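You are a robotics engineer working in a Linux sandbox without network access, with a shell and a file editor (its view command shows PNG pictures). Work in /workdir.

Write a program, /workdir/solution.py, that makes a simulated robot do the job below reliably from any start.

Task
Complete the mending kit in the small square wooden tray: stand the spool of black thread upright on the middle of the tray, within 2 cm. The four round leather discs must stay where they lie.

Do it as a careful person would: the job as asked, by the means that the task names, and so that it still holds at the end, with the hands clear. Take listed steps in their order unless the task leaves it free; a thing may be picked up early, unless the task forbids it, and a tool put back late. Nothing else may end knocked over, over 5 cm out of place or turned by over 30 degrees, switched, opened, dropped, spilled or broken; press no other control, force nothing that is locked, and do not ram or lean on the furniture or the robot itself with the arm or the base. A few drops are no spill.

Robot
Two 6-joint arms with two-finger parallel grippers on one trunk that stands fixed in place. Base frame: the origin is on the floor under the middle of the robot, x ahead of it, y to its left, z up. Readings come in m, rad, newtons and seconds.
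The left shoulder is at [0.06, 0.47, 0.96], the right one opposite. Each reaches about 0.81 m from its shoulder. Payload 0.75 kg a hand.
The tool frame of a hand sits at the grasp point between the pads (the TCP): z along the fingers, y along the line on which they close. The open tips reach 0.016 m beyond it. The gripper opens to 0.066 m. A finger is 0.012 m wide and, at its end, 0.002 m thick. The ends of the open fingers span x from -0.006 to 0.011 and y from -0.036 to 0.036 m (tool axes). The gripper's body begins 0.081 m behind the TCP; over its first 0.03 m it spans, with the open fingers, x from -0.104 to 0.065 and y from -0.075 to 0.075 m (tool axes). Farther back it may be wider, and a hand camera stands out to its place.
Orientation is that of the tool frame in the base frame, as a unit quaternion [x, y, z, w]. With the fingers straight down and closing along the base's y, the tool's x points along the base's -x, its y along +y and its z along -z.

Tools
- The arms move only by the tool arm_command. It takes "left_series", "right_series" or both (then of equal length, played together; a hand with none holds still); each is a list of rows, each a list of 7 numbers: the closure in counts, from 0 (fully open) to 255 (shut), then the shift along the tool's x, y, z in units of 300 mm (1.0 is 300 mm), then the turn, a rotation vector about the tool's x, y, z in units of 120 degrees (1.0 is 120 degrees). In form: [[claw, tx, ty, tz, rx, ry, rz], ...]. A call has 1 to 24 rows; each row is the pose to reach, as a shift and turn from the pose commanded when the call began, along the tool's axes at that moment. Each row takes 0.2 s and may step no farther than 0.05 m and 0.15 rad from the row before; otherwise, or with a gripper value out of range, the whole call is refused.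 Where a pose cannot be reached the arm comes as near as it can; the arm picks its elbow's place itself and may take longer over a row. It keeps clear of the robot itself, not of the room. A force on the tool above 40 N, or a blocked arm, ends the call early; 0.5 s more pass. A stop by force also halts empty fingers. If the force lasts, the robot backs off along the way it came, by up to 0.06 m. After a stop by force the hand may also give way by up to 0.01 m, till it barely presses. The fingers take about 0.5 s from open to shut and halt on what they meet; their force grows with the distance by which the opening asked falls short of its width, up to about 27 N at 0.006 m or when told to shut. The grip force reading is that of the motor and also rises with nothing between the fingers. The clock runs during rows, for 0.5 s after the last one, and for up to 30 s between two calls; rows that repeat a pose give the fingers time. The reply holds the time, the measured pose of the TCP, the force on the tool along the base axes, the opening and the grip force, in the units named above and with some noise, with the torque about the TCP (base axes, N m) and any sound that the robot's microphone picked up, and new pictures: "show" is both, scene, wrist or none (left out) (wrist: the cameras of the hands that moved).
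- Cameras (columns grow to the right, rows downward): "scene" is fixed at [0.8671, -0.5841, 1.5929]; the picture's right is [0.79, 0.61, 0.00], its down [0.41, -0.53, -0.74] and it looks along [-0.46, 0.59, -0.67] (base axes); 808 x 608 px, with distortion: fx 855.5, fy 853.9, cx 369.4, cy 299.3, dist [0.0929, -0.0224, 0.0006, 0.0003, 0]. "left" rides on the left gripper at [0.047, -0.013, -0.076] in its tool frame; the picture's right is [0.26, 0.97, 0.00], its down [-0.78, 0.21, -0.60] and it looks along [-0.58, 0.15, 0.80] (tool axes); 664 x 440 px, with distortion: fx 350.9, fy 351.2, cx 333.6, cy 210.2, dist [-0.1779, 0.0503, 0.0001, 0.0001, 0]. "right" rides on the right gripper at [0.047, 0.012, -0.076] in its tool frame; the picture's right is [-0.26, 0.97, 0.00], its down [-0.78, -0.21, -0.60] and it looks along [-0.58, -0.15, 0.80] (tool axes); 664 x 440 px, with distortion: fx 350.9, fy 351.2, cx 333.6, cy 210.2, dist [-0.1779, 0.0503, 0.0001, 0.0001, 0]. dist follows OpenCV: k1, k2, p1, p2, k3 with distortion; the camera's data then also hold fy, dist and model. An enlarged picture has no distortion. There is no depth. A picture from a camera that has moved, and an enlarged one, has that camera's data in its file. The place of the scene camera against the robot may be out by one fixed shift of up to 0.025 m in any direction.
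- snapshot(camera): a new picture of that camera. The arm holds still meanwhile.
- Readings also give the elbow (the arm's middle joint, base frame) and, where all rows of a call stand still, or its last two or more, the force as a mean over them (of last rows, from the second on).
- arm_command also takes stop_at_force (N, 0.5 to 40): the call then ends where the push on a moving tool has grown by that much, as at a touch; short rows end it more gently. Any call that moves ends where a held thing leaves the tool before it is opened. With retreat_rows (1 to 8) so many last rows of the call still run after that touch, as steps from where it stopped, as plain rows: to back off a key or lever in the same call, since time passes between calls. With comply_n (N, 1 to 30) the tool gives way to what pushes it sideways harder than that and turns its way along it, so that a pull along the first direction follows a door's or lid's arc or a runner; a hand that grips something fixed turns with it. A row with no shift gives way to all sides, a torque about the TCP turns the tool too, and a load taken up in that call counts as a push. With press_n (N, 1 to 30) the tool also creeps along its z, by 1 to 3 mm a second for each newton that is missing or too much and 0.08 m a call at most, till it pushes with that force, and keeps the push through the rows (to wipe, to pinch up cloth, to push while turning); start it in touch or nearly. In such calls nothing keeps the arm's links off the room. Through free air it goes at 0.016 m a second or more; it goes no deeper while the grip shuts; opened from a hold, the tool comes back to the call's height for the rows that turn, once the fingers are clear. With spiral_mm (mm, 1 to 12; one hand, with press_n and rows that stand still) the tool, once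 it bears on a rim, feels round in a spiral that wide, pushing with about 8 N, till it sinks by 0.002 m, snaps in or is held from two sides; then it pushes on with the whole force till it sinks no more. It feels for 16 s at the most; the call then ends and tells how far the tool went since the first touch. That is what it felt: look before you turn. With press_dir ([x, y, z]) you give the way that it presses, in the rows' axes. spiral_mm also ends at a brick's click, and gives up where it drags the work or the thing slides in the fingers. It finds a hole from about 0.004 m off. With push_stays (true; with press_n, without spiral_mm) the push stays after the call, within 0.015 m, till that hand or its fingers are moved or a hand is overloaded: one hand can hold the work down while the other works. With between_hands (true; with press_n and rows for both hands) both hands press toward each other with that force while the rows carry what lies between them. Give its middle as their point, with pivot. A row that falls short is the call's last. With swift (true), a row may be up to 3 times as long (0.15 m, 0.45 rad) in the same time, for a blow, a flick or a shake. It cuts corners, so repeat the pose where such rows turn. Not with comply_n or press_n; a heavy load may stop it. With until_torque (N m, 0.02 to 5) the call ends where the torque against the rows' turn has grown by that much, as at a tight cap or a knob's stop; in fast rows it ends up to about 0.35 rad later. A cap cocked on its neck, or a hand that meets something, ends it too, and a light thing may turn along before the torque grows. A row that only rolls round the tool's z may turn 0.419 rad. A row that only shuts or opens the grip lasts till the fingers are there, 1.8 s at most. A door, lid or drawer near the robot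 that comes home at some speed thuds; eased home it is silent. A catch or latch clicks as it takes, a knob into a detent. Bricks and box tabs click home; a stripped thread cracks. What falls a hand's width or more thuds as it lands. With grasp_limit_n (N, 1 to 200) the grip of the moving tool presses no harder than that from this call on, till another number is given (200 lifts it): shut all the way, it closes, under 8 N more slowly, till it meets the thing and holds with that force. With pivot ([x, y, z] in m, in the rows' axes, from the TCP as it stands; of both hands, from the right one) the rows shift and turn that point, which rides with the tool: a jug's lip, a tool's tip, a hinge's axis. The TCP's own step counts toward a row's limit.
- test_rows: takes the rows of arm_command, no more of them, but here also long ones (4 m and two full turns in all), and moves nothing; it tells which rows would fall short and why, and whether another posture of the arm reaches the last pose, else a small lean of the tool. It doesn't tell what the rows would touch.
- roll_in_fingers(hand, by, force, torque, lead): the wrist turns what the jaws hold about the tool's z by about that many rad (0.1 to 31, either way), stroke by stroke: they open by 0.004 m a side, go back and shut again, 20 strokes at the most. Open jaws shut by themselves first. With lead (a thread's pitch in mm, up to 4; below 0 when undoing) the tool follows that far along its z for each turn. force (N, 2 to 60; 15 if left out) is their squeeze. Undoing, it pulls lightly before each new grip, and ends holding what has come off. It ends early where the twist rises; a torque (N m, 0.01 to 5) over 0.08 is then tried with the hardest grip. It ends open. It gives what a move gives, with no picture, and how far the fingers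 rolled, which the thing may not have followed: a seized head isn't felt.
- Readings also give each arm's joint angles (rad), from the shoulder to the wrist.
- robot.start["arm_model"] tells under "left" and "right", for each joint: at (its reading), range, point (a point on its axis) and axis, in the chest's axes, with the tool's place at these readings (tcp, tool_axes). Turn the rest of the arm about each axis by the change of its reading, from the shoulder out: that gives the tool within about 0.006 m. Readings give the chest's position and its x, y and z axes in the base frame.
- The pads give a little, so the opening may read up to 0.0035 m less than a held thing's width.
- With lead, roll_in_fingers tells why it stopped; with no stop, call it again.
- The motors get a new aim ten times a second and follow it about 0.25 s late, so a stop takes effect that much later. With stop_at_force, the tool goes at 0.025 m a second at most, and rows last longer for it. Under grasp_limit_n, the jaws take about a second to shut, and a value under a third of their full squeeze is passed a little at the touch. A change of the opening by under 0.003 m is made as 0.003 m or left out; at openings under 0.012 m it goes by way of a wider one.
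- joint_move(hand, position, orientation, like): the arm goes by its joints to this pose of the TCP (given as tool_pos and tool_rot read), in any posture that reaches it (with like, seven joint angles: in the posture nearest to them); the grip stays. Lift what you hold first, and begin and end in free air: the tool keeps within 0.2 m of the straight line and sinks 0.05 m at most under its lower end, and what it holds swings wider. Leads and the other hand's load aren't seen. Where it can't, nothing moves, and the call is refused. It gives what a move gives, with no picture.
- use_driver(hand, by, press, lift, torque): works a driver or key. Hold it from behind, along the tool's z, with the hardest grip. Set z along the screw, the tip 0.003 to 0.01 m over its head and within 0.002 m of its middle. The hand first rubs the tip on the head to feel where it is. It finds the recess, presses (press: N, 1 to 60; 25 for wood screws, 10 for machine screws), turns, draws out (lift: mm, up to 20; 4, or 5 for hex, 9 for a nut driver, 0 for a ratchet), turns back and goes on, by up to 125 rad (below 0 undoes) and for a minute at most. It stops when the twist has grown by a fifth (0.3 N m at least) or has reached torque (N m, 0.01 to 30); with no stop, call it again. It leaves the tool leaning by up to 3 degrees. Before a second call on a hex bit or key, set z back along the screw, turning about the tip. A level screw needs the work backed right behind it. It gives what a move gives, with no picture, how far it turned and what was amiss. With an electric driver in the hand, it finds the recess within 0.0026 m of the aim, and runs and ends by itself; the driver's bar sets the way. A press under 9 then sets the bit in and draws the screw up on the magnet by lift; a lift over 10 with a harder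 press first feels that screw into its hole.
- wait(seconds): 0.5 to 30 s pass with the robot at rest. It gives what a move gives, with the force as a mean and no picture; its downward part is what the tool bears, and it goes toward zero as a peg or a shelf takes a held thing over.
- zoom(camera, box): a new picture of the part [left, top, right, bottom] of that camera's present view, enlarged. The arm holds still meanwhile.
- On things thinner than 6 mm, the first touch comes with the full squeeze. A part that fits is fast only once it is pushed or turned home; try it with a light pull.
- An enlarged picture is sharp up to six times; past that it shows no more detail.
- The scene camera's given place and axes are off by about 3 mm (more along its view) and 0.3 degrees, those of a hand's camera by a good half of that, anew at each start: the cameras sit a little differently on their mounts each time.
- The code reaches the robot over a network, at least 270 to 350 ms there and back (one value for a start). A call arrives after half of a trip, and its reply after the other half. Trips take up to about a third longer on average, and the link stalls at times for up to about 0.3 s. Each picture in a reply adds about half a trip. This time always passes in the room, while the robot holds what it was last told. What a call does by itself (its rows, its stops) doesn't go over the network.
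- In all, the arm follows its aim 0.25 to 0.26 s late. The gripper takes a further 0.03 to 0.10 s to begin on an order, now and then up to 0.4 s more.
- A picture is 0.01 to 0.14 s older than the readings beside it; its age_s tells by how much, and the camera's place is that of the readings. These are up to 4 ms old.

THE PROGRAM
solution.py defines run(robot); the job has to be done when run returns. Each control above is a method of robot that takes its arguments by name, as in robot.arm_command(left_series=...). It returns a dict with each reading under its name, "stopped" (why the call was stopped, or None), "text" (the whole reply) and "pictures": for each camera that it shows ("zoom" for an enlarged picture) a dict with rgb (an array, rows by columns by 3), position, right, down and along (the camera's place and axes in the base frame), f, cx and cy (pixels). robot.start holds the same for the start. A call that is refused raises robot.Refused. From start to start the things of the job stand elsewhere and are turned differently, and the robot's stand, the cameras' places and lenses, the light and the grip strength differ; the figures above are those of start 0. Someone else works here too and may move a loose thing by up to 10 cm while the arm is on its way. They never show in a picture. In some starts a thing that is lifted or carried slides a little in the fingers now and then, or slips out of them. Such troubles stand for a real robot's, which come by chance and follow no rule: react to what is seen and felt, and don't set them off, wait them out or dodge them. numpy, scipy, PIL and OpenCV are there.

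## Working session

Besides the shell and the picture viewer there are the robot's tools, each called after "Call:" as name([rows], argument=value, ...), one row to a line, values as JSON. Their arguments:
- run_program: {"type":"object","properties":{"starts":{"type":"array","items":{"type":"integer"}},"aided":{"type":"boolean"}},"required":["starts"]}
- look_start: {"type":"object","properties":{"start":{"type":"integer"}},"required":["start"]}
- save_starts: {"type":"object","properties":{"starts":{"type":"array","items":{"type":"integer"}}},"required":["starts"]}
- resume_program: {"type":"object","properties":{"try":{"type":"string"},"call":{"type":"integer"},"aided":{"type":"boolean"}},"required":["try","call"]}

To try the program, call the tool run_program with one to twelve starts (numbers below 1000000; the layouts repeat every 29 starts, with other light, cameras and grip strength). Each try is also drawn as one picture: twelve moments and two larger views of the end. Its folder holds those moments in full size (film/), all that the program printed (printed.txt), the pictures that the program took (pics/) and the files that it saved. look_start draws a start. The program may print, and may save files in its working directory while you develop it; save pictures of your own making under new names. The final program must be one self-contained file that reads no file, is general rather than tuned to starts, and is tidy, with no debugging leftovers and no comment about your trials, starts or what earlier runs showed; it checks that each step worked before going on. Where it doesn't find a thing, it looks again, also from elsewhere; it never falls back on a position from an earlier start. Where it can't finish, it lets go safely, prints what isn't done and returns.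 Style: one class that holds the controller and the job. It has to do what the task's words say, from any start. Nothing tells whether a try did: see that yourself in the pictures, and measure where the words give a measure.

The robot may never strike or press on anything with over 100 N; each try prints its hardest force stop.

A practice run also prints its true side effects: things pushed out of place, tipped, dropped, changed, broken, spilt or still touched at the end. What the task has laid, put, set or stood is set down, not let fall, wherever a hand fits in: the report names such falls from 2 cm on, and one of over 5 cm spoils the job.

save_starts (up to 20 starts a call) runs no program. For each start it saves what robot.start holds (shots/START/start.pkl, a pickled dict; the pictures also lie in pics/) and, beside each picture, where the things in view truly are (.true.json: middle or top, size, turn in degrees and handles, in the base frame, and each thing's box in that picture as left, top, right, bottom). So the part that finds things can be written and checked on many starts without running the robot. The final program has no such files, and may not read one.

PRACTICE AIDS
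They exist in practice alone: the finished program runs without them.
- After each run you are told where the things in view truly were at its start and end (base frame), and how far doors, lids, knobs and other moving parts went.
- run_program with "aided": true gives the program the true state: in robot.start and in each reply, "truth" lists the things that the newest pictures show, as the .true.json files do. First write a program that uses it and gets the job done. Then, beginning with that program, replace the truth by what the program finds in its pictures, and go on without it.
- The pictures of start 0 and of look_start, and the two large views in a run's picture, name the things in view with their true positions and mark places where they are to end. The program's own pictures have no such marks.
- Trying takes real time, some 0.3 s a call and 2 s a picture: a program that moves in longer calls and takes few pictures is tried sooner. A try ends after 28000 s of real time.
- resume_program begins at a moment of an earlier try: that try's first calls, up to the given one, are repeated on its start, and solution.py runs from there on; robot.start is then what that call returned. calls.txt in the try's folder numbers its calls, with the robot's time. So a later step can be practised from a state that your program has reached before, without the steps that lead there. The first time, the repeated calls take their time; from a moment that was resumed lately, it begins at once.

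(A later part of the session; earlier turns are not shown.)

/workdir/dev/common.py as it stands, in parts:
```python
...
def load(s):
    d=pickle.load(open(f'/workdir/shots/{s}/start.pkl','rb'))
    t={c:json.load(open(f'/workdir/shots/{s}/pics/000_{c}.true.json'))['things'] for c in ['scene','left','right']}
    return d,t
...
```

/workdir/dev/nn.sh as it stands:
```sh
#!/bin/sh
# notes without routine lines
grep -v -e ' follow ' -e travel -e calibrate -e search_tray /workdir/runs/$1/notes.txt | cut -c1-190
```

Call:
run_program(starts=[15,19,27,2,6,13], aided=true)

```text
start 15: the program ran to its end; ended at 97 s after 51 calls; force stops 0; side effects: none; picture: runs/015_start15/film.png
truly, at the start (base frame, m): thread spool middle [0.675, -0.12, 0.778], turned -169.0 degrees; wooden tray top [0.467, 0.079, 0.754], turned 146.0 degrees; leather disc middle [0.429, 0.072, 0.756], turned 146.0 degrees; leather disc middle [0.46, 0.117, 0.756], turned 146.0 degrees; wooden tray middle [0.467, 0.079, 0.756], turned 146.0 degrees; leather disc middle [0.474, 0.041, 0.756], turned 146.0 degrees; leather disc middle [0.505, 0.086, 0.756], turned 146.0 degrees; yarn end middle [0.488, -0.092, 0.751]; banded yarn skein middle [0.605, -0.062, 0.774]; part-used yarn skein middle [0.572, -0.136, 0.769]; satin band middle [0.572, -0.471, 0.77], its own corners [[0.561, -0.415, 0.789], [0.557, -0.508, 0.789], [0.587, -0.517, 0.75], [0.581, -0.429, 0.789]], 26% lying open; count key middle [0.515, -1.043, 0.775], slid to -0.0 (shut 0.0, open 0.002); masked display head middle [0.716, -0.562, 0.91], turned -90.0 degrees
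truly, at the end (base frame, m): thread spool middle [0.466, 0.08, 0.782], turned -139.0 degrees; wooden tray top [0.467, 0.079, 0.754], turned 146.0 degrees; satin band middle [0.572, -0.471, 0.77], its own corners [[0.561, -0.415, 0.789], [0.557, -0.508, 0.789], [0.587, -0.517, 0.75], [0.581, -0.429, 0.789]], 26% lying open; satin band middle [0.602, -0.452, 0.77], its own corners [[0.587, -0.409, 0.75], [0.589, -0.488, 0.789], [0.621, -0.493, 0.789], [0.618, -0.417, 0.789]], 29% lying open; masked display head middle [0.716, -0.562, 0.91], turned -90.0 degrees; clear lid middle [0.578, -0.303, 0.752], turned 85.0 degrees; clear box middle [0.655, -0.35, 0.79], turned 96.0 degrees; steel pin middle [0.643, -0.226, 0.845], turned 130.0 degrees
truly, parts that move: count key slides from 0 (shut) to 2 (open) mm: -0 at the start, -0 to -0 on the way, -0 at the end
Done: the spool stands 2 mm from the middle of the tray.

start 19: the program ran to its end; ended at 98 s after 52 calls; force stops 0; side effects: none; picture: runs/015_start19/film.png
truly, at the start (base frame, m): thread spool middle [0.675, -0.136, 0.778], turned -107.0 degrees; wooden tray top [0.496, 0.032, 0.754], turned -106.0 degrees; leather disc middle [0.477, 0.065, 0.756], turned -106.0 degrees; leather disc middle [0.463, 0.013, 0.756], turned -106.0 degrees; yarn end middle [0.488, -0.092, 0.751]; sewing needle middle [0.633, -0.216, 0.845], turned 130.0 degrees; wooden tray middle [0.496, 0.032, 0.756], turned -106.0 degrees; sewing needle middle [0.635, -0.197, 0.842], turned 130.0 degrees; part-used yarn skein middle [0.572, -0.136, 0.769]; steel pin middle [0.643, -0.226, 0.845], turned 130.0 degrees; steel pin middle [0.646, -0.229, 0.845], turned 130.0 degrees; leather disc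 middle [0.529, 0.051, 0.756], turned -106.0 degrees; leather disc middle [0.515, -0.001, 0.756], turned -106.0 degrees; thread end middle [0.659, -0.224, 0.835]; pincushion middle [0.653, -0.216, 0.816], turned 130.0 degrees; banded yarn skein middle [0.605, -0.062, 0.774]
truly, at the end (base frame, m): thread spool middle [0.498, 0.034, 0.782], turned -74.0 degrees; wooden tray top [0.496, 0.032, 0.754], turned -106.0 degrees; satin band middle [0.572, -0.471, 0.77], its own corners [[0.561, -0.415, 0.789], [0.557, -0.508, 0.789], [0.587, -0.517, 0.75], [0.58, -0.429, 0.789]], 26% lying open; satin band middle [0.602, -0.452, 0.77], its own corners [[0.587, -0.409, 0.75], [0.589, -0.488, 0.789], [0.621, -0.493, 0.789], [0.618, -0.417, 0.789]], 29% lying open; masked display head middle [0.716, -0.562, 0.91], turned -90.0 degrees; clear lid middle [0.578, -0.304, 0.752], turned 85.0 degrees; clear box middle [0.655, -0.35, 0.79], turned 96.0 degrees
Done: the spool stands 3 mm from the middle of the tray.

start 27: the program ran to its end; ended at 221 s after 92 calls; force stops 5, the hardest at 40 N; side effects: none; picture: runs/015_start27/film.png
truly, at the start (base frame, m): thread spool middle [0.671, -0.112, 0.778], turned 175.0 degrees; wooden tray top [0.475, 0.092, 0.754], turned 40.0 degrees; leather disc middle [0.437, 0.095, 0.756], turned 40.0 degrees; leather disc middle [0.478, 0.13, 0.756], turned 40.0 degrees; wooden tray middle [0.475, 0.092, 0.756], turned 40.0 degrees; leather disc middle [0.472, 0.054, 0.756], turned 40.0 degrees; leather disc middle [0.513, 0.089, 0.756], turned 40.0 degrees; yarn end middle [0.488, -0.092, 0.751]; satin band middle [0.572, -0.471, 0.77], its own corners [[0.561, -0.415, 0.789], [0.557, -0.508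, 0.789], [0.587, -0.517, 0.75], [0.581, -0.429, 0.789]], 26% lying open; count key middle [0.515, -1.043, 0.775], slid to -0.0 (shut 0.0, open 0.002); masked display head middle [0.716, -0.562, 0.91], turned -90.0 degrees; banded yarn skein middle [0.605, -0.062, 0.774]; satin band middle [0.602, -0.452, 0.77], its own corners [[0.587, -0.409, 0.75], [0.589, -0.488, 0.789], [0.621, -0.493, 0.789], [0.618, -0.417, 0.789]], 29% lying open
truly, at the end (base frame, m): thread spool middle [0.476, 0.094, 0.782], turned -158.0 degrees; wooden tray top [0.475, 0.092, 0.754], turned 40.0 degrees; satin band middle [0.572, -0.471, 0.77], its own corners [[0.561, -0.415, 0.789], [0.557, -0.508, 0.789], [0.587, -0.517, 0.75], [0.581, -0.429, 0.789]], 26% lying open; satin band middle [0.602, -0.452, 0.77], its own corners [[0.587, -0.409, 0.75], [0.589, -0.488, 0.789], [0.621, -0.493, 0.789], [0.618, -0.417, 0.789]], 29% lying open; masked display head middle [0.716, -0.562, 0.91], turned -90.0 degrees; clear lid middle [0.578, -0.303, 0.752], turned 85.0 degrees; clear box middle [0.655, -0.35, 0.79], turned 96.0 degrees
truly, parts that move: count key slides from 0 (shut) to 2 (open) mm: -0 at the start, -0 to -0 on the way, -0 at the end
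Starting over: the right arm was stopped: stopped in row 3 (right hand): the force on the tool passed its limit at 40 N (the readings are from after the stop); the commanded pose is now the measured one
Starting over: the right arm was stopped: stopped in row 4 (right hand): the force on the tool passed its limit at 40 N (the readings are from after the stop); the commanded pose is now the measured one
Starting over: the right arm was stopped: stopped in row 3 (right hand): the force on the tool passed its limit at 40 N (the readings are from after the stop); the commanded pose is now the measured one
Starting over: the right arm was stopped: stopped in row 4 (right hand): the force on the tool passed its limit at 40 N (the readings are from after the stop); the commanded pose is now the measured one
Starting over: the right arm was stopped: stopped in row 5 (right hand): the force on the tool passed its limit at 40 N (the readings are from after the stop); the commanded pose is now the measured one
Done: the spool stands 1 mm from the middle of the tray.

start 2: the program ran to its end; ended at 105 s after 58 calls; force stops 0; side effects: none; picture: runs/015_start2/film.png
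truly, at the start (base frame, m): thread spool middle [0.634, 0.082, 0.778], turned -130.0 degrees; wooden tray top [0.456, -0.067, 0.754], turned 123.0 degrees; leather disc middle [0.419, -0.059, 0.756], turned 123.0 degrees; leather disc middle [0.448, -0.104, 0.756], turned 123.0 degrees; wooden tray middle [0.456, -0.067, 0.756], turned 123.0 degrees; leather disc middle [0.464, -0.03, 0.756], turned 123.0 degrees; leather disc middle [0.493, -0.075, 0.756], turned 123.0 degrees; yarn end middle [0.551, -0.144, 0.751]; wool needle middle [0.639, 0.124, 0.751], turned 113.0 degrees; banded yarn skein middle [0.613, -0.04, 0.774]; part-used yarn skein middle [0.642, -0.116, 0.769]; yarn skein middle [0.68, 0.04, 0.77]; yarn tangle middle [0.706, -0.086, 0.762]
truly, at the end (base frame, m): thread spool middle [0.455, -0.07, 0.782], turned -125.0 degrees; wooden tray top [0.456, -0.067, 0.754], turned 123.0 degrees
Done: the spool stands 3 mm from the middle of the tray.

start 6: the program ran to its end; ended at 176 s after 97 calls; force stops 0; side effects: none; picture: runs/015_start6/film.png
truly, at the start (base frame, m): thread spool middle [0.64, 0.153, 0.778], turned 153.0 degrees; wooden tray top [0.662, -0.149, 0.754], turned 9.0 degrees; fringe trim middle [0.54, 0.6, 0.764]; wool needle middle [0.513, 0.074, 0.751], turned -157.0 degrees; leather disc middle [0.631, -0.126, 0.756], turned 9.0 degrees; leather disc middle [0.64, -0.18, 0.756], turned 9.0 degrees; wooden tray middle [0.662, -0.149, 0.756], turned 9.0 degrees; leather disc middle [0.684, -0.118, 0.756], turned 9.0 degrees
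truly, at the end (base frame, m): thread spool middle [0.663, -0.148, 0.782], turned 132.0 degrees; wooden tray top [0.662, -0.149, 0.754], turned 9.0 degrees; fringed eye patch middle [0.437, 0.336, 0.752], its own corners [[0.393, 0.217, 0.752], [0.568, 0.32, 0.752], [0.495, 0.446, 0.752], [0.306, 0.363, 0.752]], 100% lying open; fringe trim middle [0.54, 0.6, 0.764]
Done: the spool stands 1 mm from the middle of the tray.

start 13: the program ran to its end; ended at 212 s after 114 calls; force stops 2, the hardest at 40 N; side effects: none; picture: runs/015_start13/film.png
truly, at the start (base frame, m): thread spool middle [0.645, 0.148, 0.778], turned 74.0 degrees; wooden tray top [0.638, -0.089, 0.754], turned -126.0 degrees; wool needle middle [0.513, 0.074, 0.751], turned -157.0 degrees; leather disc middle [0.6, -0.095, 0.756], turned -126.0 degrees; fringed eye patch middle [0.437, 0.336, 0.752], its own corners [[0.393, 0.217, 0.752], [0.568, 0.32, 0.752], [0.495, 0.446, 0.752], [0.306, 0.363, 0.752]], 100% lying open; leather disc middle [0.632, -0.052, 0.756], turned -126.0 degrees; wooden tray middle [0.638, -0.089, 0.756], turned -126.0 degrees; leather disc middle [0.644, -0.127, 0.756], turned -126.0 degrees; yarn skein middle [0.596, 0.114, 0.77]; leather disc middle [0.675, -0.083, 0.756], turned -126.0 degrees; crochet hook middle [0.58, 0.206, 0.752], turned 166.0 degrees; banded yarn skein middle [0.676, 0.047, 0.774]
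truly, at the end (base frame, m): thread spool middle [0.641, -0.088, 0.782], turned 25.0 degrees; wooden tray top [0.638, -0.089, 0.754], turned -126.0 degrees; fringed eye patch middle [0.437, 0.336, 0.752], its own corners [[0.393, 0.217, 0.752], [0.568, 0.32, 0.752], [0.495, 0.446, 0.752], [0.306, 0.363, 0.752]], 100% lying open
Starting over: the right arm was stopped: stopped in row 4 (right hand): the force on the tool passed its limit at 40 N (the readings are from after the stop); the commanded pose is now the measured one
Starting over: the right arm was stopped: stopped in row 4 (right hand): the force on the tool passed its limit at 40 N (the readings are from after the stop); the commanded pose is now the measured one
Done: the spool stands 3 mm from the middle of the tray.
```

```bash
cd /workdir/dev && sh nn.sh 015_start27; echo; sh nn.sh 015_start13; grep -n "stopped" /workdir/runs/015_start27/calls.txt | head
```

```text
5 9.3 zoom 0.78 -> 0.65 0.66 [ 0.678 -0.093  0.771] [ 0.676 -0.093  0.773]
23 38.8 plan right lean 46.0 0.02 | gap 0.010 room 0.004 yaw -24 | gap 0.067 room 0.018 yaw -15
26 45.8 sight 0.73 0.74 [0.76 0.79] [ 3.  -2.6 -2.1]
28 49.7 sight 0.16 0.53 [0.31 0.76] [ 1.4  1.5 -6. ]
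28 49.7 miss [-4.4  0.8 30.6]
30 53.0 sight 0.39 0.48 [0.26 0.87] [-3.   1.  -9.6]
30 53.0 miss [ 2.7 -1.1  3.1]
31 55.6 grip 0.0158 23.7
32 55.6 load worth 0.34 match 0.45 [12.8  1.6 23.2] [-29.2   2.5 -49.2] was [21.7 -0.  24. ] [-41.3   0.  -39.7] 0.0158
32 55.6 lift [ 0.018 -0.018  0.06 ]
37 67.9 load worth 0.51 match 0.59 [20.9  0.6 21.9] [-43.6   3.1 -37.1] was [21.7 -0.  24. ] [-41.3   0.  -39.7] 0.0158
39 74.2 load worth 0.49 match 0.56 [21.4 -0.2 19.4] [-41.2   2.3 -39.7] was [20.9  0.6 21.9] [-43.6   3.1 -37.1] 0.0158
39 74.2 hover tray 0.86 [ 0.4 -1.1  0.5]
40 76.9 Starting over: the right arm was stopped: stopped in row 3 (right hand): the force on the tool passed its limit at 40 N (the readings are from after the stop); the commanded pose is 
47 96.8 load worth 0.55 match 0.58 [21.5  0.6 19.7] [-41.8   3.3 -39. ] was [21.4 -0.2 19.4] [-41.2   2.3 -39.7] 0.0158
49 103.1 load worth 0.52 match 0.55 [21.8  0.  20.7] [-42.9   3.2 -37.8] was [21.5  0.6 19.7] [-41.8   3.3 -39. ] 0.0158
49 103.1 hover tray 0.65 [ 0.5 -2.2  1. ]
50 106.1 Starting over: the right arm was stopped: stopped in row 4 (right hand): the force on the tool passed its limit at 40 N (the readings are from after the stop); the commanded pose is
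51 107.6 Starting over: the right arm was stopped: stopped in row 3 (right hand): the force on the tool passed its limit at 40 N (the readings are from after the stop); the commanded pose is
58 127.5 load worth 0.54 match 0.57 [21.4 -0.3 20.1] [-42.    3.4 -38.8] was [21.8  0.  20.7] [-42.9   3.2 -37.8] 0.0158
60 133.8 load worth 0.56 match 0.59 [21.7  0.3 18.8] [-41.    2.7 -40. ] was [21.4 -0.3 20.1] [-42.    3.4 -38.8] 0.0158
60 133.8 hover tray 0.60 [-0.1 -0.8  1. ]
61 136.5 Starting over: the right arm was stopped: stopped in row 4 (right hand): the force on the tool passed its limit at 40 N (the readings are from after the stop); the commanded pose is
68 156.5 load worth 0.55 match 0.58 [21.5  0.1 19.5] [-41.7   3.7 -39.1] was [21.7  0.3 18.8] [-41.    2.7 -40. ] 0.0158
70 162.9 load worth 0.53 match 0.56 [21.5  0.  18.6] [-41.1   3.  -39.8] was [21.5  0.1 19.5] [-41.7   3.7 -39.1] 0.0158
70 162.9 hover tray 0.65 [-0.7 -0.1  1.4]
71 165.9 Starting over: the right arm was stopped: stopped in row 5 (right hand): the force on the tool passed its limit at 40 N (the readings are from after the stop); the commanded pose is
78 186.0 load worth 0.54 match 0.58 [21.  -0.4 19.9] [-41.9   4.2 -38.9] was [21.5  0.  18.6] [-41.1   3.  -39.8] 0.0155
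80 192.3 load worth 0.52 match 0.55 [21.6 -0.5 19.1] [-41.    3.3 -39.8] was [21.  -0.4 19.9] [-41.9   4.2 -38.9] 0.0158
80 192.3 hover tray 0.82 [ 0.4 -0.3  1.1]
82 196.8 load worth 0.51 match 0.53 [21.5  0.4 18.4] [-41.4   3.5 -39.4] was [21.6 -0.5 19.1] [-41.    3.3 -39.8] 0.0158
84 201.6 foot 0.005 [-0.4  2.4 -0.7]
86 204.8 released [ 1.2 -1.4 -0.3]
89 211.0 final tray 0.73 spool 0.57 0.78 [ 0.1  1.  32. ] 0.5

5 9.3 zoom 0.87 -> 0.72 0.63 [0.659 0.129 0.781] [0.658 0.13  0.783]
21 32.1 free spot [ 0.486 -0.008  0.75 ] 0.06
21 32.1 plan left lean 30.0 0.017 | gap 0.004 room 0.017 yaw 20 | gap 0.080 room 0.028 yaw 0
24 40.1 sight 0.77 0.86 [0.93 0.86] [ 4.6 -1.4 -4.9]
26 43.0 sight 0.63 0.79 [0.92 0.83] [-0.2  0.1 -1. ]
26 43.0 miss [-2.1  0.3 33. ]
28 46.1 sight 0.57 0.71 [0.82 0.71] [-0.2 -0.2 -1. ]
28 46.1 miss [ 2.6 -0.3 -0.9]
29 48.6 grip 0.015 33.2
30 48.6 load worth 0.69 match 0.73 [15.8  0.8 16.7] [-30.9   0.5 -48.2] was [15.7 -0.  16.8] [-29.   -0.  -49.4] 0.015
30 48.6 lift [-0.018  0.018  0.06 ]
33 57.5 load worth 0.61 match 0.65 [16.5  0.6 15.4] [-30.7   0.1 -48.4] was [15.8  0.8 16.7] [-30.9   0.5 -48.2] 0.015
35 60.6 load worth 0.60 match 0.66 [15.7  0.9 17.5] [-32.    0.5 -47.6] was [16.5  0.6 15.4] [-30.7   0.1 -48.4] 0.015
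37 65.2 foot 0.005 [ 2.2 -2.4  0.1]
39 68.3 released [0.1 0.1 0.8]
47 86.0 zoom 0.95 -> 0.84 0.69 [ 0.513 -0.01   0.767] [ 0.512 -0.01   0.768]
65 112.3 plan right lean 36.0 0.017 | gap 0.074 room 0.019 yaw 3 | gap 0.063 room 0.013 yaw 1
68 119.2 sight 0.87 0.90 [0.9  0.94] [-3.8 -2.6  2.9]
70 122.3 sight 0.84 0.87 [0.87 0.9 ] [ 0.6  0.1 -1.8]
70 122.3 miss [-2.9 -0.7 33.2]
72 125.5 sight 0.78 0.80 [0.73 0.91] [ 0.9  0.3 -1.5]
72 125.5 miss [ 1.5  2.7 -2.1]
73 127.9 grip 0.0135 32.8
74 127.9 load worth 0.68 match 0.74 [16.5 -1.3 13.9] [-35.4  -2.4 -45. ] was [16.   0.  14.7] [-33.7   0.  -46.4] 0.0135
74 127.9 lift [0.   0.   0.06]
78 134.4 load worth 0.64 match 0.68 [15.8 -1.1 13. ] [-35.   -2.4 -45.3] was [16.5 -1.3 13.9] [-35.4  -2.4 -45. ] 0.0135
80 139.5 load worth 0.67 match 0.70 [15.4 -1.2 13.5] [-34.6  -2.  -45.6] was [15.8 -1.1 13. ] [-35.   -2.4 -45.3] 0.0135
80 139.5 hover tray 0.83 [ 0.2 -0.8  1.1]
81 142.1 Starting over: the right arm was stopped: stopped in row 4 (right hand): the force on the tool passed its limit at 40 N (the readings are from after the stop); the commanded pose is
88 160.0 load worth 0.63 match 0.69 [15.6 -1.9 12.5] [-35.   -2.3 -45.3] was [15.4 -1.2 13.5] [-34.6  -2.  -45.6] 0.0135
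90 165.0 load worth 0.65 match 0.69 [15.8 -1.9 12.9] [-34.3  -1.9 -45.9] was [15.6 -1.9 12.5] [-35.   -2.3 -45.3] 0.0135
90 165.0 hover tray 0.81 [ 0.4 -0.2  1.4]
92 168.1 load worth 0.63 match 0.66 [15.8 -1.  13.2] [-34.1  -2.  -46. ] was [15.8 -1.9 12.9] [-34.3  -1.9 -45.9] 0.0135
94 172.5 foot 0.005 [ 1.9  0.7 -1.1]
95 174.4 foot 0.009000000000000001 [ 4.8  2.  -1.3]
97 177.5 released [-0.1  0.7 -0.2]
98 179.0 Starting over: the right arm was stopped: stopped in row 4 (right hand): the force on the tool passed its limit at 40 N (the readings are from after the stop); the commanded pose is
106 196.6 zoom 0.79 -> 0.74 0.69 [ 0.643 -0.069  0.776] [ 0.643 -0.069  0.776]
110 202.6 final tray 0.78 spool 0.74 0.81 [ 3.2  0.8 32. ] 0.9
112 205.0 final tray 0.77 spool 0.75 0.81 [ 3.2  0.8 32. ] 1.0
```

View /workdir/runs/015_start27/film.png

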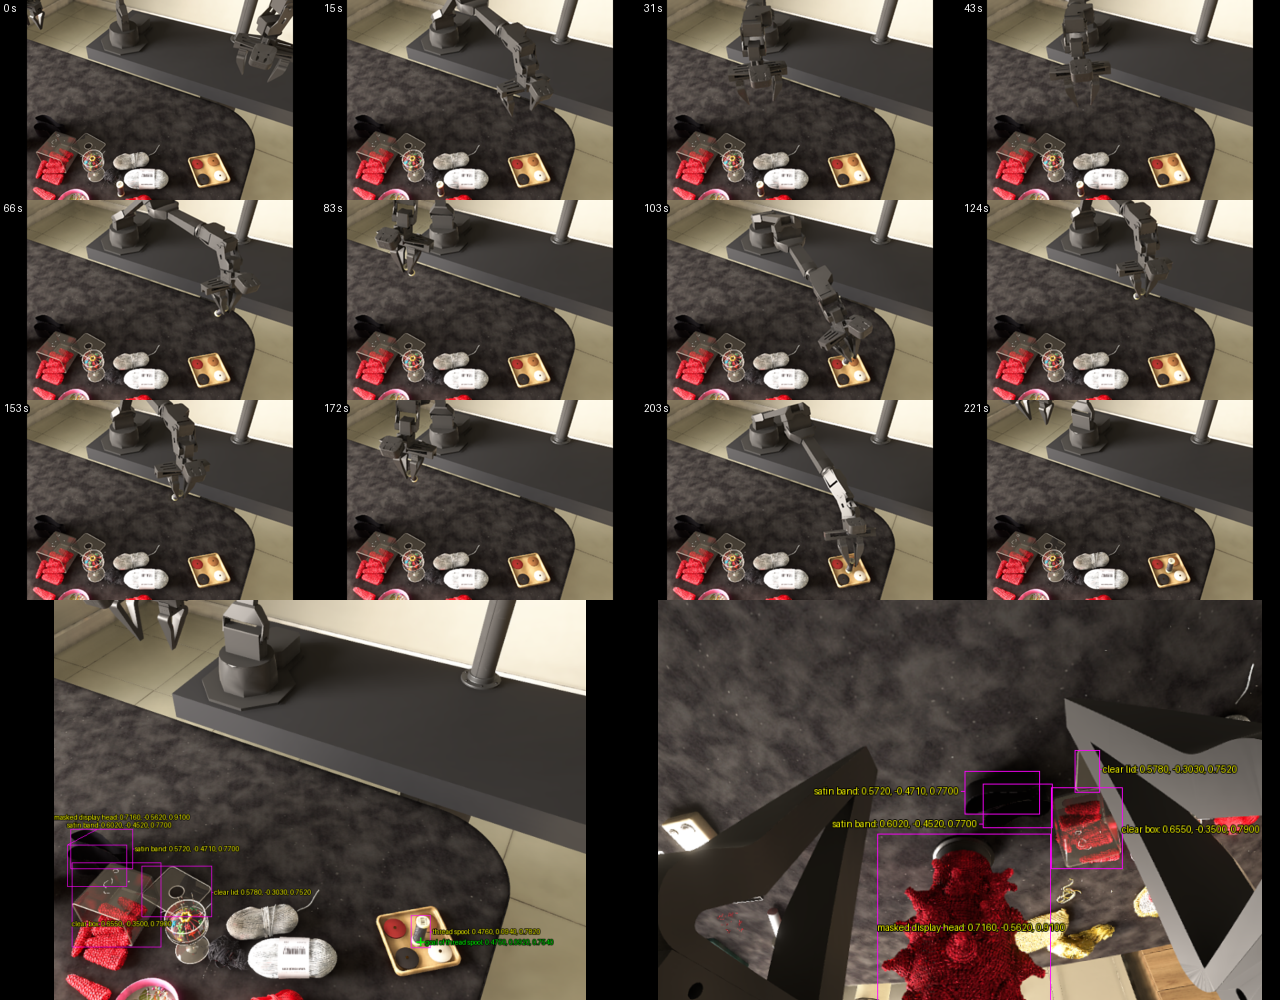

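```bash
cd /workdir/dev && cat t_tru.py; cat > t_f.py <<'E'
import pickle,sys,numpy as np
np.set_printoptions(precision=3,suppress=True,linewidth=200)
run,a,b=sys.argv[1],int(sys.argv[2]),int(sys.argv[3]); hand=sys.argv[4] if len(sys.argv)>4 else 'right'
log=pickle.load(open(f'/workdir/runs/{run}/log.pkl','rb'))
for i in range(a,b+1):
    n,k,x=log[i]
    sp=[t for t in x.get('truth',[]) if 'spool' in str(t.get('name',''))]
    print(i,n,'%.1f'%x['clock'],np.array(x[hand+'_tool_pos']),'F',np.array(x[hand+'_force']),'q',np.array(x[hand+'_joint angles']),bool(x['stopped']), len(k.get(hand+'_series',[])), sp[0].get('middle') if sp else '')
E
python t_f.py 015_start27 34 86; python t_f.py 015_start13 76 99
```

```text
from offl import *
run=sys.argv[1]; a,b=int(sys.argv[2]),int(sys.argv[3]); hand=sys.argv[4] if len(sys.argv)>4 else 'right'
J,L=job(run)
for i,(n,k,x) in enumerate(L):
    if True:
        t=[t for t in x.get('truth',[]) or [] if t['name']=='thread spool']
        x={**last,**x} if 'clock' not in x or hand+'_tool_rot' not in x else x; last={k:v for k,v in x.items() if k not in('pictures','stopped')}
        R=Rotation.from_quat(x[hand+'_tool_rot']).as_matrix(); p=np.array(x[hand+'_tool_pos'])
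        s=''
        if t and x.get('pictures'): t=t[0]; s='c %s rel %s tilt %s yaw %s'%(t['centre'],((t['centre']-p)@R*1000).round(),t.get('tilt'),t.get('yaw'))
        if a<=i<=b and (s or x.get('stopped') or len(sys.argv)>5): print(i,n[:5],'%.1f'%x['clock'],p.round(3),'lean %.0f'%np.degrees(np.arccos(-R[2,2])),x[hand+'_grip_width'],x[hand+'_grasp_force'],s,x.get('stopped') or '')
34 arm_command 65.8 [0.36  0.088 0.927] F [ 8.5 15.4 -2.7] q [ 1.1    0.855  0.     0.705 -0.075  1.236  0.187] False 24 None
35 arm_command 67.9 [0.32  0.098 0.903] F [3.  6.3 6.7] q [ 1.155  0.845  0.     0.801 -0.049  1.182  0.164] False 6 None
76 arm_command 134.4 [ 0.497 -0.04   0.897] F [-20.6 -21.6  -3.9] q [ 0.822  0.82   0.     0.864 -0.145  1.182  0.187] False 8 NoneTraceback (most recent call last):
  File "/workdir/dev/t_f.py", line 8, in <module>
    print(i,n,'%.1f'%x['clock'],np.array(x[hand+'_tool_pos']),'F',np.array(x[hand+'_force']),'q',np.array(x[hand+'_joint angles']),bool(x['stopped']), len(k.get(hand+'_series',[])), sp[0].get('middle') if sp else '')
                     ~^^^^^^^^^
KeyError: 'clock'
Traceback (most recent call last):
  File "/workdir/dev/t_f.py", line 8, in <module>
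    print(i,n,'%.1f'%x['clock'],np.array(x[hand+'_tool_pos']),'F',np.array(x[hand+'_force']),'q',np.array(x[hand+'_joint angles']),bool(x['stopped']), len(k.get(hand+'_series',[])), sp[0].get('middle') if sp else '')
                     ~^^^^^^^^^
KeyError: 'clock'
```

```bash
cd /workdir/dev && cat > t_f.py <<'E'
import pickle,sys,numpy as np
np.set_printoptions(precision=3,suppress=True,linewidth=200)
run,a,b=sys.argv[1],int(sys.argv[2]),int(sys.argv[3]); hand=sys.argv[4] if len(sys.argv)>4 else 'right'
log=pickle.load(open(f'/workdir/runs/{run}/log.pkl','rb'))
for i in range(a,min(b+1,len(log))):
    n,k,x=log[i]
    if 'clock' not in x or hand+'_force' not in x: continue
    print(i,n[:5],'%.1f'%x['clock'],np.array(x[hand+'_tool_pos']),'F',np.array(x[hand+'_force']),'M',np.array(x[hand+'_moment']),'q',np.array(x[hand+'_joint angles']),'STOP' if x['stopped'] else '', len(k.get(hand+'_series',[])))
E
python t_f.py 015_start27 34 86; python t_f.py 015_start13 76 99
```

```text
34 arm_c 65.8 [0.36  0.088 0.927] F [ 8.5 15.4 -2.7] M [ 0.3  -0.24  0.01] q [ 1.1    0.855  0.     0.705 -0.075  1.236  0.187]  24
35 arm_c 67.9 [0.32  0.098 0.903] F [3.  6.3 6.7] M [-0.4  0.2  0. ] q [ 1.155  0.845  0.     0.801 -0.049  1.182  0.164]  6
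38 arm_c 74.2 [0.473 0.095 0.846] F [6.  7.6 5.6] M [-0.34  0.27 -0.08] q [ 0.99   1.082  0.     0.616 -0.232  0.871  0.468]  17
40 arm_c 76.9 [0.472 0.095 0.849] F [-18.7 -28.8   0.9] M [ 0.26 -0.16  0.04] q [ 0.993  1.061  0.     0.656 -0.253  0.838  0.497] STOP 12
41 arm_c 82.6 [ 0.508 -0.308  1.042] F [19.4  8.8  4.3] M [ 0.11 -0.39 -0.03] q [ 0.387  0.244  0.     1.332 -0.101  1.333  0.152]  24
42 arm_c 86.5 [ 0.342 -0.463  1.092] F [13.1  1.3  5.6] M [-0.1  -0.45 -0.02] q [ 0.028 -0.276  0.     1.758 -0.007  1.621 -0.052]  15
43 joint 87.7 [ 0.342 -0.466  1.083] F [2.2 1.4 6.3] M [-0.07  0.08 -0.03] q [ 0.005 -0.258  0.     1.77   0.014  1.621 -0.065]  0
44 arm_c 93.3 [ 0.416 -0.043  0.978] F [-14.6 -18.2  -5.7] M [-0.24  0.34  0.04] q [ 0.89   0.569  0.     1.03  -0.04   1.321  0.11 ]  24
45 arm_c 96.8 [0.318 0.092 0.895] F [1.6 2.5 5.8] M [-0.43  0.09  0.01] q [ 1.157  0.831  0.     0.848 -0.056  1.169  0.164]  13
48 arm_c 103.1 [0.481 0.094 0.843] F [4.4 6.4 5.6] M [-0.35  0.22  0.13] q [ 0.866  1.127  0.     0.541  0.288  0.906 -0.445]  17
50 arm_c 106.1 [0.482 0.096 0.844] F [-24.2 -26.6   1.7] M [ 0.22 -0.14 -0.08] q [ 0.866  1.112  0.     0.579  0.3    0.866 -0.461] STOP 15
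51 arm_c 107.6 [0.489 0.081 0.84 ] F [-16.4 -17.2   3.2] M [-0.37  0.24  0.1 ] q [ 0.845  1.086  0.     0.634  0.302  0.86  -0.461] STOP 24
52 arm_c 113.3 [ 0.495 -0.316  1.044] F [19.5  5.7  4.1] M [ 0.17 -0.35 -0.03] q [ 0.293  0.209  0.     1.372  0.11   1.356 -0.197]  24
53 arm_c 117.0 [ 0.345 -0.464  1.085] F [14.5  1.6  5. ] M [ 0.12 -0.4   0.03] q [ 0.01  -0.264  0.     1.766  0.014  1.609 -0.065]  14
54 joint 118.2 [ 0.343 -0.466  1.083] F [0.9 1.2 4.4] M [-0.08 -0.43  0.  ] q [ 0.002 -0.258  0.     1.768  0.019  1.618 -0.072]  0
55 arm_c 124.0 [ 0.413 -0.038  0.982] F [-15.8 -19.5  -5.7] M [-0.08  0.17  0.06] q [ 0.901  0.576  0.     1.004 -0.04   1.339  0.105]  24
56 arm_c 127.5 [0.319 0.093 0.9  ] F [4.1 6.7 6.4] M [-0.41  0.14  0.01] q [ 1.157  0.834  0.     0.827 -0.054  1.18   0.161]  13
59 arm_c 133.8 [0.478 0.092 0.838] F [ 6.8 11.1  4. ] M [-0.31  0.24 -0.04] q [ 0.979  1.103  0.     0.599 -0.223  0.874  0.456]  17
61 arm_c 136.5 [0.476 0.091 0.828] F [-18.8 -26.2   1.1] M [ 0.26 -0.19  0.03] q [ 0.983  1.094  0.     0.653 -0.243  0.827  0.482] STOP 11
62 arm_c 142.2 [ 0.512 -0.309  1.032] F [20.6  7.1  3.2] M [ 0.08 -0.4   0.02] q [ 0.375  0.267  0.     1.328 -0.08   1.33   0.127]  24
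63 arm_c 146.1 [ 0.341 -0.467  1.085] F [14.   1.8  6. ] M [-0.06 -0.42 -0.05] q [ 0.002 -0.271  0.     1.777  0.014  1.614 -0.082]  15
64 joint 147.2 [ 0.34  -0.466  1.083] F [1.9 0.7 6.7] M [-0.01  0.09  0.01] q [ 0.    -0.267  0.     1.78   0.017  1.618 -0.082]  0
65 arm_c 153.0 [ 0.414 -0.043  0.976] F [-15.1 -20.1  -6.1] M [0.   0.09 0.02] q [ 0.894  0.567  0.     1.038 -0.042  1.314  0.106]  24
66 arm_c 156.5 [0.317 0.093 0.899] F [3.4 6.7 7. ] M [-0.34  0.22 -0.02] q [ 1.159  0.824  0.     0.85  -0.058  1.166  0.168]  13
69 arm_c 162.9 [0.477 0.095 0.843] F [2.3 3.3 4.5] M [-0.28  0.19 -0.02] q [ 0.983  1.105  0.     0.581 -0.218  0.881  0.447]  17
71 arm_c 165.9 [0.474 0.094 0.829] F [-15.2 -24.    0.9] M [ 0.3  -0.18  0.08] q [ 0.988  1.098  0.     0.649 -0.25   0.819  0.482] STOP 12
72 arm_c 171.6 [ 0.514 -0.296  1.025] F [19.3  8.7  3.1] M [ 0.11 -0.39 -0.01] q [ 0.398  0.281  0.     1.33  -0.082  1.299  0.14 ]  24
73 arm_c 175.7 [ 0.337 -0.466  1.081] F [15.3  1.4  4.9] M [-0.08 -0.41 -0.06] q [-0.002 -0.281  0.     1.799  0.024  1.607 -0.087]  16
74 joint 176.8 [ 0.337 -0.466  1.077] F [-11.8  -1.3 -10.3] M [ 0.1  -0.37  0.01] q [-0.002 -0.271  0.     1.801  0.021  1.614 -0.089]  0
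75 arm_c 182.5 [ 0.416 -0.041  0.978] F [-15.  -18.5  -5.3] M [-0.32  0.31 -0.01] q [ 0.892  0.574  0.     1.021 -0.04   1.321  0.101]  24
76 arm_c 186.0 [0.317 0.095 0.902] F [3.3 6.2 7.4] M [-0.34  0.21 -0.01] q [ 1.162  0.824  0.     0.841 -0.059  1.168  0.166]  13
79 arm_c 192.3 [0.475 0.099 0.841] F [3.2 5.4 5.5] M [-0.3   0.29 -0.09] q [ 0.986  1.112  0.     0.576 -0.211  0.874  0.442]  17
81 arm_c 196.8 [0.475 0.097 0.812] F [15.1 25.1 -4.2] M [-0.34  0.25 -0.24] q [ 1.012  1.042  0.     0.892 -0.541  0.525  0.77 ]  12
83 arm_c 199.9 [0.476 0.098 0.812] F [13.5 24.9 -3.7] M [-0.35  0.2  -0.22] q [ 1.012  1.038  0.     0.911 -0.585  0.492  0.822]  5
84 arm_c 201.6 [0.477 0.1   0.812] F [-12.8 -24.1   7.5] M [0.1  0.08 0.03] q [ 1.014  1.047  0.     0.897 -0.593  0.494  0.829]  4
85 arm_c 202.9 [0.477 0.1   0.812] F [-0.3 -2.2  1.5] M [ 0.33 -0.17  0.21] q [ 1.012  1.047  0.     0.895 -0.583  0.494  0.819]  2
86 arm_c 204.8 [0.478 0.099 0.811] F [0.9 0.9 1.4] M [ 0.36 -0.08  0.22] q [ 1.012  1.047  0.     0.897 -0.593  0.497  0.836]  4
76 arm_c 134.4 [ 0.497 -0.04   0.897] F [-20.6 -21.6  -3.9] M [ 0.37 -0.25  0.06] q [ 0.822  0.82   0.     0.864 -0.145  1.182  0.187]  8
79 arm_c 139.5 [ 0.644 -0.076  0.83 ] F [-11.6  -7.    3.7] M [-0.2   0.41 -0.06] q [ 0.604  1.122  0.     0.585 -0.054  0.843 -0.143]  12
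81 arm_c 142.1 [ 0.642 -0.078  0.817] F [-22.4 -15.8  -1.4] M [ 0.29 -0.29  0.03] q [ 0.604  1.117  0.     0.642 -0.056  0.792 -0.143] STOP 7
82 arm_c 147.9 [ 0.473 -0.419  1.058] F [18.4  3.6  4.6] M [ 0.08 -0.44  0.05] q [ 0.157  0.096  0.     1.468 -0.068  1.436 -0.075]  24
83 arm_c 150.9 [ 0.335 -0.484  1.086] F [15.2  0.5  5.3] M [ 0.03 -0.45  0.09] q [ 0.002 -0.269  0.     1.773 -0.075  1.646 -0.052]  11
84 joint 152.0 [ 0.337 -0.484  1.08 ] F [ 1.6 -1.1  7.8] M [ 0.06  0.47 -0.01] q [ 0.    -0.257  0.     1.782 -0.073  1.639 -0.051]  0
85 arm_c 157.7 [ 0.512 -0.108  0.93 ] F [-20.4 -17.7  -2.4] M [-0.19  0.23 -0.06] q [ 0.719  0.672  0.     1.016 -0.136  1.218  0.166]  24
86 arm_c 160.0 [ 0.493 -0.039  0.892] F [-19.4 -21.4  -0.5] M [-0.26  0.35 -0.04] q [ 0.826  0.817  0.     0.887 -0.138  1.169  0.192]  7
89 arm_c 165.0 [ 0.64  -0.077  0.825] F [-29.1 -19.5   3.7] M [-0.29  0.27 -0.01] q [ 0.609  1.103  0.     0.641 -0.061  0.808 -0.138]  12
91 arm_c 168.1 [ 0.64  -0.078  0.805] F [24.8 18.8 -3.8] M [-0.3   0.34  0.  ] q [ 0.602  1.1    0.     0.723 -0.04   0.705 -0.155]  6
93 arm_c 170.8 [ 0.641 -0.077  0.798] F [-26.2 -17.5   5.2] M [-0.21  0.44 -0.06] q [ 0.602  1.117  0.     0.717 -0.042  0.688 -0.155]  4
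94 arm_c 172.5 [ 0.642 -0.076  0.797] F [-26.5 -17.7   7.1] M [-0.37  0.43 -0.02] q [ 0.602  1.124  0.     0.709 -0.04   0.684 -0.166]  4
95 arm_c 174.4 [ 0.644 -0.075  0.797] F [12.9  9.2 10.1] M [-0.33  0.37  0.04] q [ 0.6    1.126  0.     0.712 -0.035  0.663 -0.162]  5
96 arm_c 175.7 [ 0.645 -0.075  0.797] F [12.7  9.   1.9] M [-0.24  0.47 -0.03] q [ 0.6    1.126  0.     0.712 -0.037  0.66  -0.162]  2
97 arm_c 177.5 [ 0.644 -0.075  0.797] F [8.3 7.2 2.4] M [-0.26  0.29  0.01] q [ 0.6    1.126  0.     0.714 -0.03   0.658 -0.166]  4
98 arm_c 179.0 [ 0.641 -0.078  0.797] F [-27.3 -19.8   3.7] M [ 0.25 -0.21 -0.02] q [ 0.6    1.096  0.     0.766 -0.033  0.642 -0.164] STOP 13
99 arm_c 182.3 [ 0.603 -0.103  0.836] F [23.9 17.9 -6.4] M [-0.27  0.26  0.  ] q [ 0.599  0.843  0.     1.124 -0.021  0.562 -0.176]  12
```

```bash
cd /workdir/dev && cat > t_ff.py <<'E'
import pickle,sys,glob,numpy as np
import matplotlib; matplotlib.use('Agg'); import matplotlib.pyplot as plt
runs=sorted(glob.glob('/workdir/runs/01[1-9]_*'))
fig,ax=plt.subplots(4,7,figsize=(21,11),sharex=True,sharey=True)
for a,run in zip(ax.ravel(),runs):
    log=pickle.load(open(run+'/log.pkl','rb'))
    for n,k,x in log:
        if n!='arm_command': continue
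        for h in('left','right'):
            if h+'_series' in k:
                a.plot(x[h+'_joint angles'][3],np.linalg.norm(x[h+'_force']),'r*' if x['stopped'] else ('b.' if h=='right' else 'g.'))
    a.set_title(run[-12:]); a.grid()
plt.xlim(.3,1.5); plt.tight_layout(); plt.savefig('m.png',dpi=70)
E
python t_ff.py 2>&1 | tail -3; grep -A3 "Starting over" /workdir/runs/015_start27/notes.txt | grep follow | cut -c1-220; grep follow /workdir/runs/015_start27/notes.txt | sed -n 1,25p | cut -c1-200
```

```text
    import matplotlib; matplotlib.use('Agg'); import matplotlib.pyplot as plt
    ^^^^^^^^^^^^^^^^^
ModuleNotFoundError: No module named 'matplotlib'
42 86.5 follow right way [-1 -1  1  1  1 -1] moved [ -965 -1337  1102   246   783  -549] lag [ 30  36  -9 -26   0  24] err [ 28 -20 -15 -24   0  21] mm [ 0.1  3.  10.3]
53 117.0 follow right way [-1 -1  1 -1  1  1] moved [ -835 -1350  1132  -288   749   396] lag [ 16  36   2  -3 -14   4] err [ 10  -7  -6  -4 -13   8] mm [2.8 2.2 4. ]
63 146.1 follow right way [-1 -1  1  1  1 -1] moved [ -981 -1365  1124   257   787  -564] lag [  7  30   2  -8 -16   1] err [ 2 -9 -2 -4 -7 -3] mm [ 0.7 -0.1  3.3]
73 175.7 follow right way [-1 -1  1  1  1 -1] moved [ -990 -1379  1150   274   788  -569] lag [  1  17  18  -1 -29  -3] err [ -2 -16  17   6 -16  -6] mm [-2.   0.7 -0.5]
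3 9.3 follow right way [ 1  1 -1 -1 -1  1] moved [ 597  880 -995  -14 -128   80] lag [-3  2 20  1  0  0] err [  2  -6   6   0 -14   7] mm [0.9 1.7 2. ]
6 14.2 follow right way [ 1  1  1  1 -1 -1] moved [ 385  125   53   11 -171  -21] lag [ -1  12 -13  -1  17   2] err [ 3 10 -5  0 12 -2] mm [-2.3 -0.2 -4.5]
8 17.1 follow right way [-1 -1  1  1  1 -1] moved [ -19 -146  104   36   98 -204] lag [  3  45   9   0 -14   3] err [ -1  -1  22   2 -14   0] mm [-0.6 -1.6 -6.6]
10 19.9 follow right way [ 1  1 -1 -1  1  1] moved [ 101   66 -153  -66   87  391] lag [-2  9 11  1  0 -3] err [ 0 -1 -7  0 13 -2] mm [-0.7 -1.3  2.2]
12 22.6 follow right way [ 0 -1  1 -1 -1 -1] moved [   2  -66  108  -39 -220  -37] lag [ 0 50  0  1  5 -2] err [ 1  5 -1  0 -8 -6] mm [ 0.1  1.9 -2.1]
14 25.4 follow right way [-1  1 -1  1  1 -1] moved [ -98   12  -54  123   72 -366] lag [ 0 12  6  1  0  2] err [-3  3 -7  2  4  2] mm [ 1.5 -0.3  0.4]
16 30.7 follow right way [-1 -1  1  0  1 -1] moved [-425  -33   40   -4   99  -56] lag [ 4 47  4 -3 -6  0] err [ 3  1  4 -4 -5 -2] mm [-0.2  0.7 -1.7]
18 33.5 follow right way [ 1  1  1 -1 -1  1] moved [122   0  19 -96 -52 452] lag [-2  9  2  5  5 -6] err [ 0 -2 -1  4 -2 -3] mm [-0.   0.9  1.8]
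20 36.1 follow right way [-1  1 -1 -1 -1 -1] moved [ -6  10 -54 -37 -84 -24] lag [ 2 12  6 -1 11  4] err [-1  2 -3 -6  5  3] mm [ 0.9 -1.7 -0.2]
22 38.8 follow right way [-1  1 -1  1  1 -1] moved [ -99   12  -43  137   58 -379] lag [ 5  9 10 -6  2  3] err [ 3 -2  3 -6  6 -1] mm [-1.8 -0.2 -0.1]
25 45.8 follow right way [ 1  1 -1 -1 -1  1] moved [  87  386 -101 -411 -442  791] lag [ -2  10  12   4  11 -10] err [ 0  2  4  3  2 -5] mm [-1.1 -0.7 -2.8]
27 49.7 follow right way [ 1  1  1 -1 -1  1] moved [  10  -16  248 -347 -337  344] lag [-3 19  6 -3 -1  4] err [ -2   9   4  -7 -12  14] mm [ 0.3 -0.9 -6.2]
29 53.0 follow right way [-1  1 -1  1  1 -1] moved [ -19  136 -224   86   53 -114] lag [ 4  5 19 -3 -3 10] err [  1 -11   9   0  -3   6] mm [-0.5  1.   4.2]
33 60.1 follow right way [-1 -1 -1  1  1 -1] moved [ -43  -44  -96  128  105 -180] lag [ 3 61  8  0  1  1] err [-1 14 -8  4  3 -6] mm [-0.1 -0.7 -7.3]
35 67.9 follow right way [ 1  1  1  1 -1  1] moved [ 570 -251  183  427  423 -492] lag [ 0 10  1 -1  0 -2] err [ 2  1 -3  2 -4 -1] mm [-1.1  2.   0.8]
38 74.2 follow right way [-1  1  1 -1 -1  1] moved [-165  237 -185 -183 -311  304] lag [ 1  3  8  2  1 -3] err [-3 -6  6  3  0 -2] mm [ 0.9 -1.1  1.9]
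42 86.5 follow right way [-1 -1  1  1  1 -1] moved [ -965 -1337  1102   246   783  -549] lag [ 30  36  -9 -26   0  24] err [ 28 -20 -15 -24   0  21] mm [ 0.1  3.  10.3]
45 96.8 follow right way [ 1  1  1 -1 -1  1] moved [1152 1089 -922  -70 -452  229] lag [-2  6  5  1  1 -4] err [-1  8  8  0 -1 -2] mm [-0.5 -2.2 -7.9]
48 103.1 follow right way [-1  1  1  1 -1 -1] moved [-291  296 -307  344 -263 -609] lag [ 0  1 12  2 -1 -3] err [-13  -4  10  15  -2 -18] mm [ 5.3 -4.9  0.1]
53 117.0 follow right way [-1 -1  1 -1  1  1] moved [ -835 -1350  1132  -288   749   396] lag [ 16  36   2  -3 -14   4] err [ 10  -7  -6  -4 -13   8] mm [2.8 2.2 4. ]
56 127.5 follow right way [ 1  1  1 -1 -1  1] moved [1155 1092 -941  -73 -438  233] lag [ -3  15 -17   2  13  -5] err [ -1  17 -21   2  14  -6] mm [ 0.9  0.8 -3.6]
59 133.8 follow right way [-1  1  1 -1 -1  1] moved [-178  269 -228 -169 -306  295] lag [ 0  8 11  6  2 -8] err [-12  -3  19   5  -6  -5] mm [ 4.5 -6.6 -5.5]
63 146.1 follow right way [-1 -1  1  1  1 -1] moved [ -981 -1365  1124   257   787  -564] lag [  7  30   2  -8 -16   1] err [ 2 -9 -2 -4 -7 -3] mm [ 0.7 -0.1  3.3]
66 156.5 follow right way [ 1  1  1 -1 -1  1] moved [1159 1091 -930  -75 -452  250] lag [-3  6 -2  1  4  1] err [ 0 12 -5 -2  0  7] mm [ 0.6  0.1 -5.5]
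69 162.9 follow right way [-1  1  1 -1 -1  1] moved [-176  281 -269 -160 -285  279] lag [ 1  5  3  5  7 -6] err [-5 -2  3  3  2 -5] mm [ 2.  -2.4 -0.1]
```

```bash
cd /workdir/dev && cat > t_ff.py <<'E'
import pickle,sys,glob,numpy as np,cv2
runs=sorted(glob.glob('/workdir/runs/01[1-9]_*'))[-28:]
W,H=260,220
im=np.full((H*4,W*7,3),255,np.uint8)
for i,run in enumerate(runs):
    log=pickle.load(open(run+'/log.pkl','rb'))
    t=im[i//7*H:i//7*H+H,i%7*W:i%7*W+W]
    P=lambda q,f:(int((q-.3)/1.2*W),int(H-f/45*H))
    for f in(10,20,30,40): cv2.line(t,P(.3,f),P(1.5,f),(210,210,210))
    for q in(.3,.5,.7,.9,1.1): cv2.line(t,P(q,0),P(q,45),(210,210,210) if q>.3 else (0,0,0))
    for n,k,x in log:
        if n!='arm_command': continue
        for h in('left','right'):
            if h+'_series' in k:
                cv2.circle(t,P(x[h+'_joint angles'][3],np.linalg.norm(x[h+'_force'])),4 if x['stopped'] else 2,(0,0,255) if x['stopped'] else ((255,0,0) if h=='right' else (0,150,0)),-1)
    cv2.putText(t,run.split('/')[-1],(120,14),0,.5,(0,0,0))
cv2.imwrite('m.png',im)
E
python t_ff.py 2>&1 | tail -3
```

```text
(no output)
```

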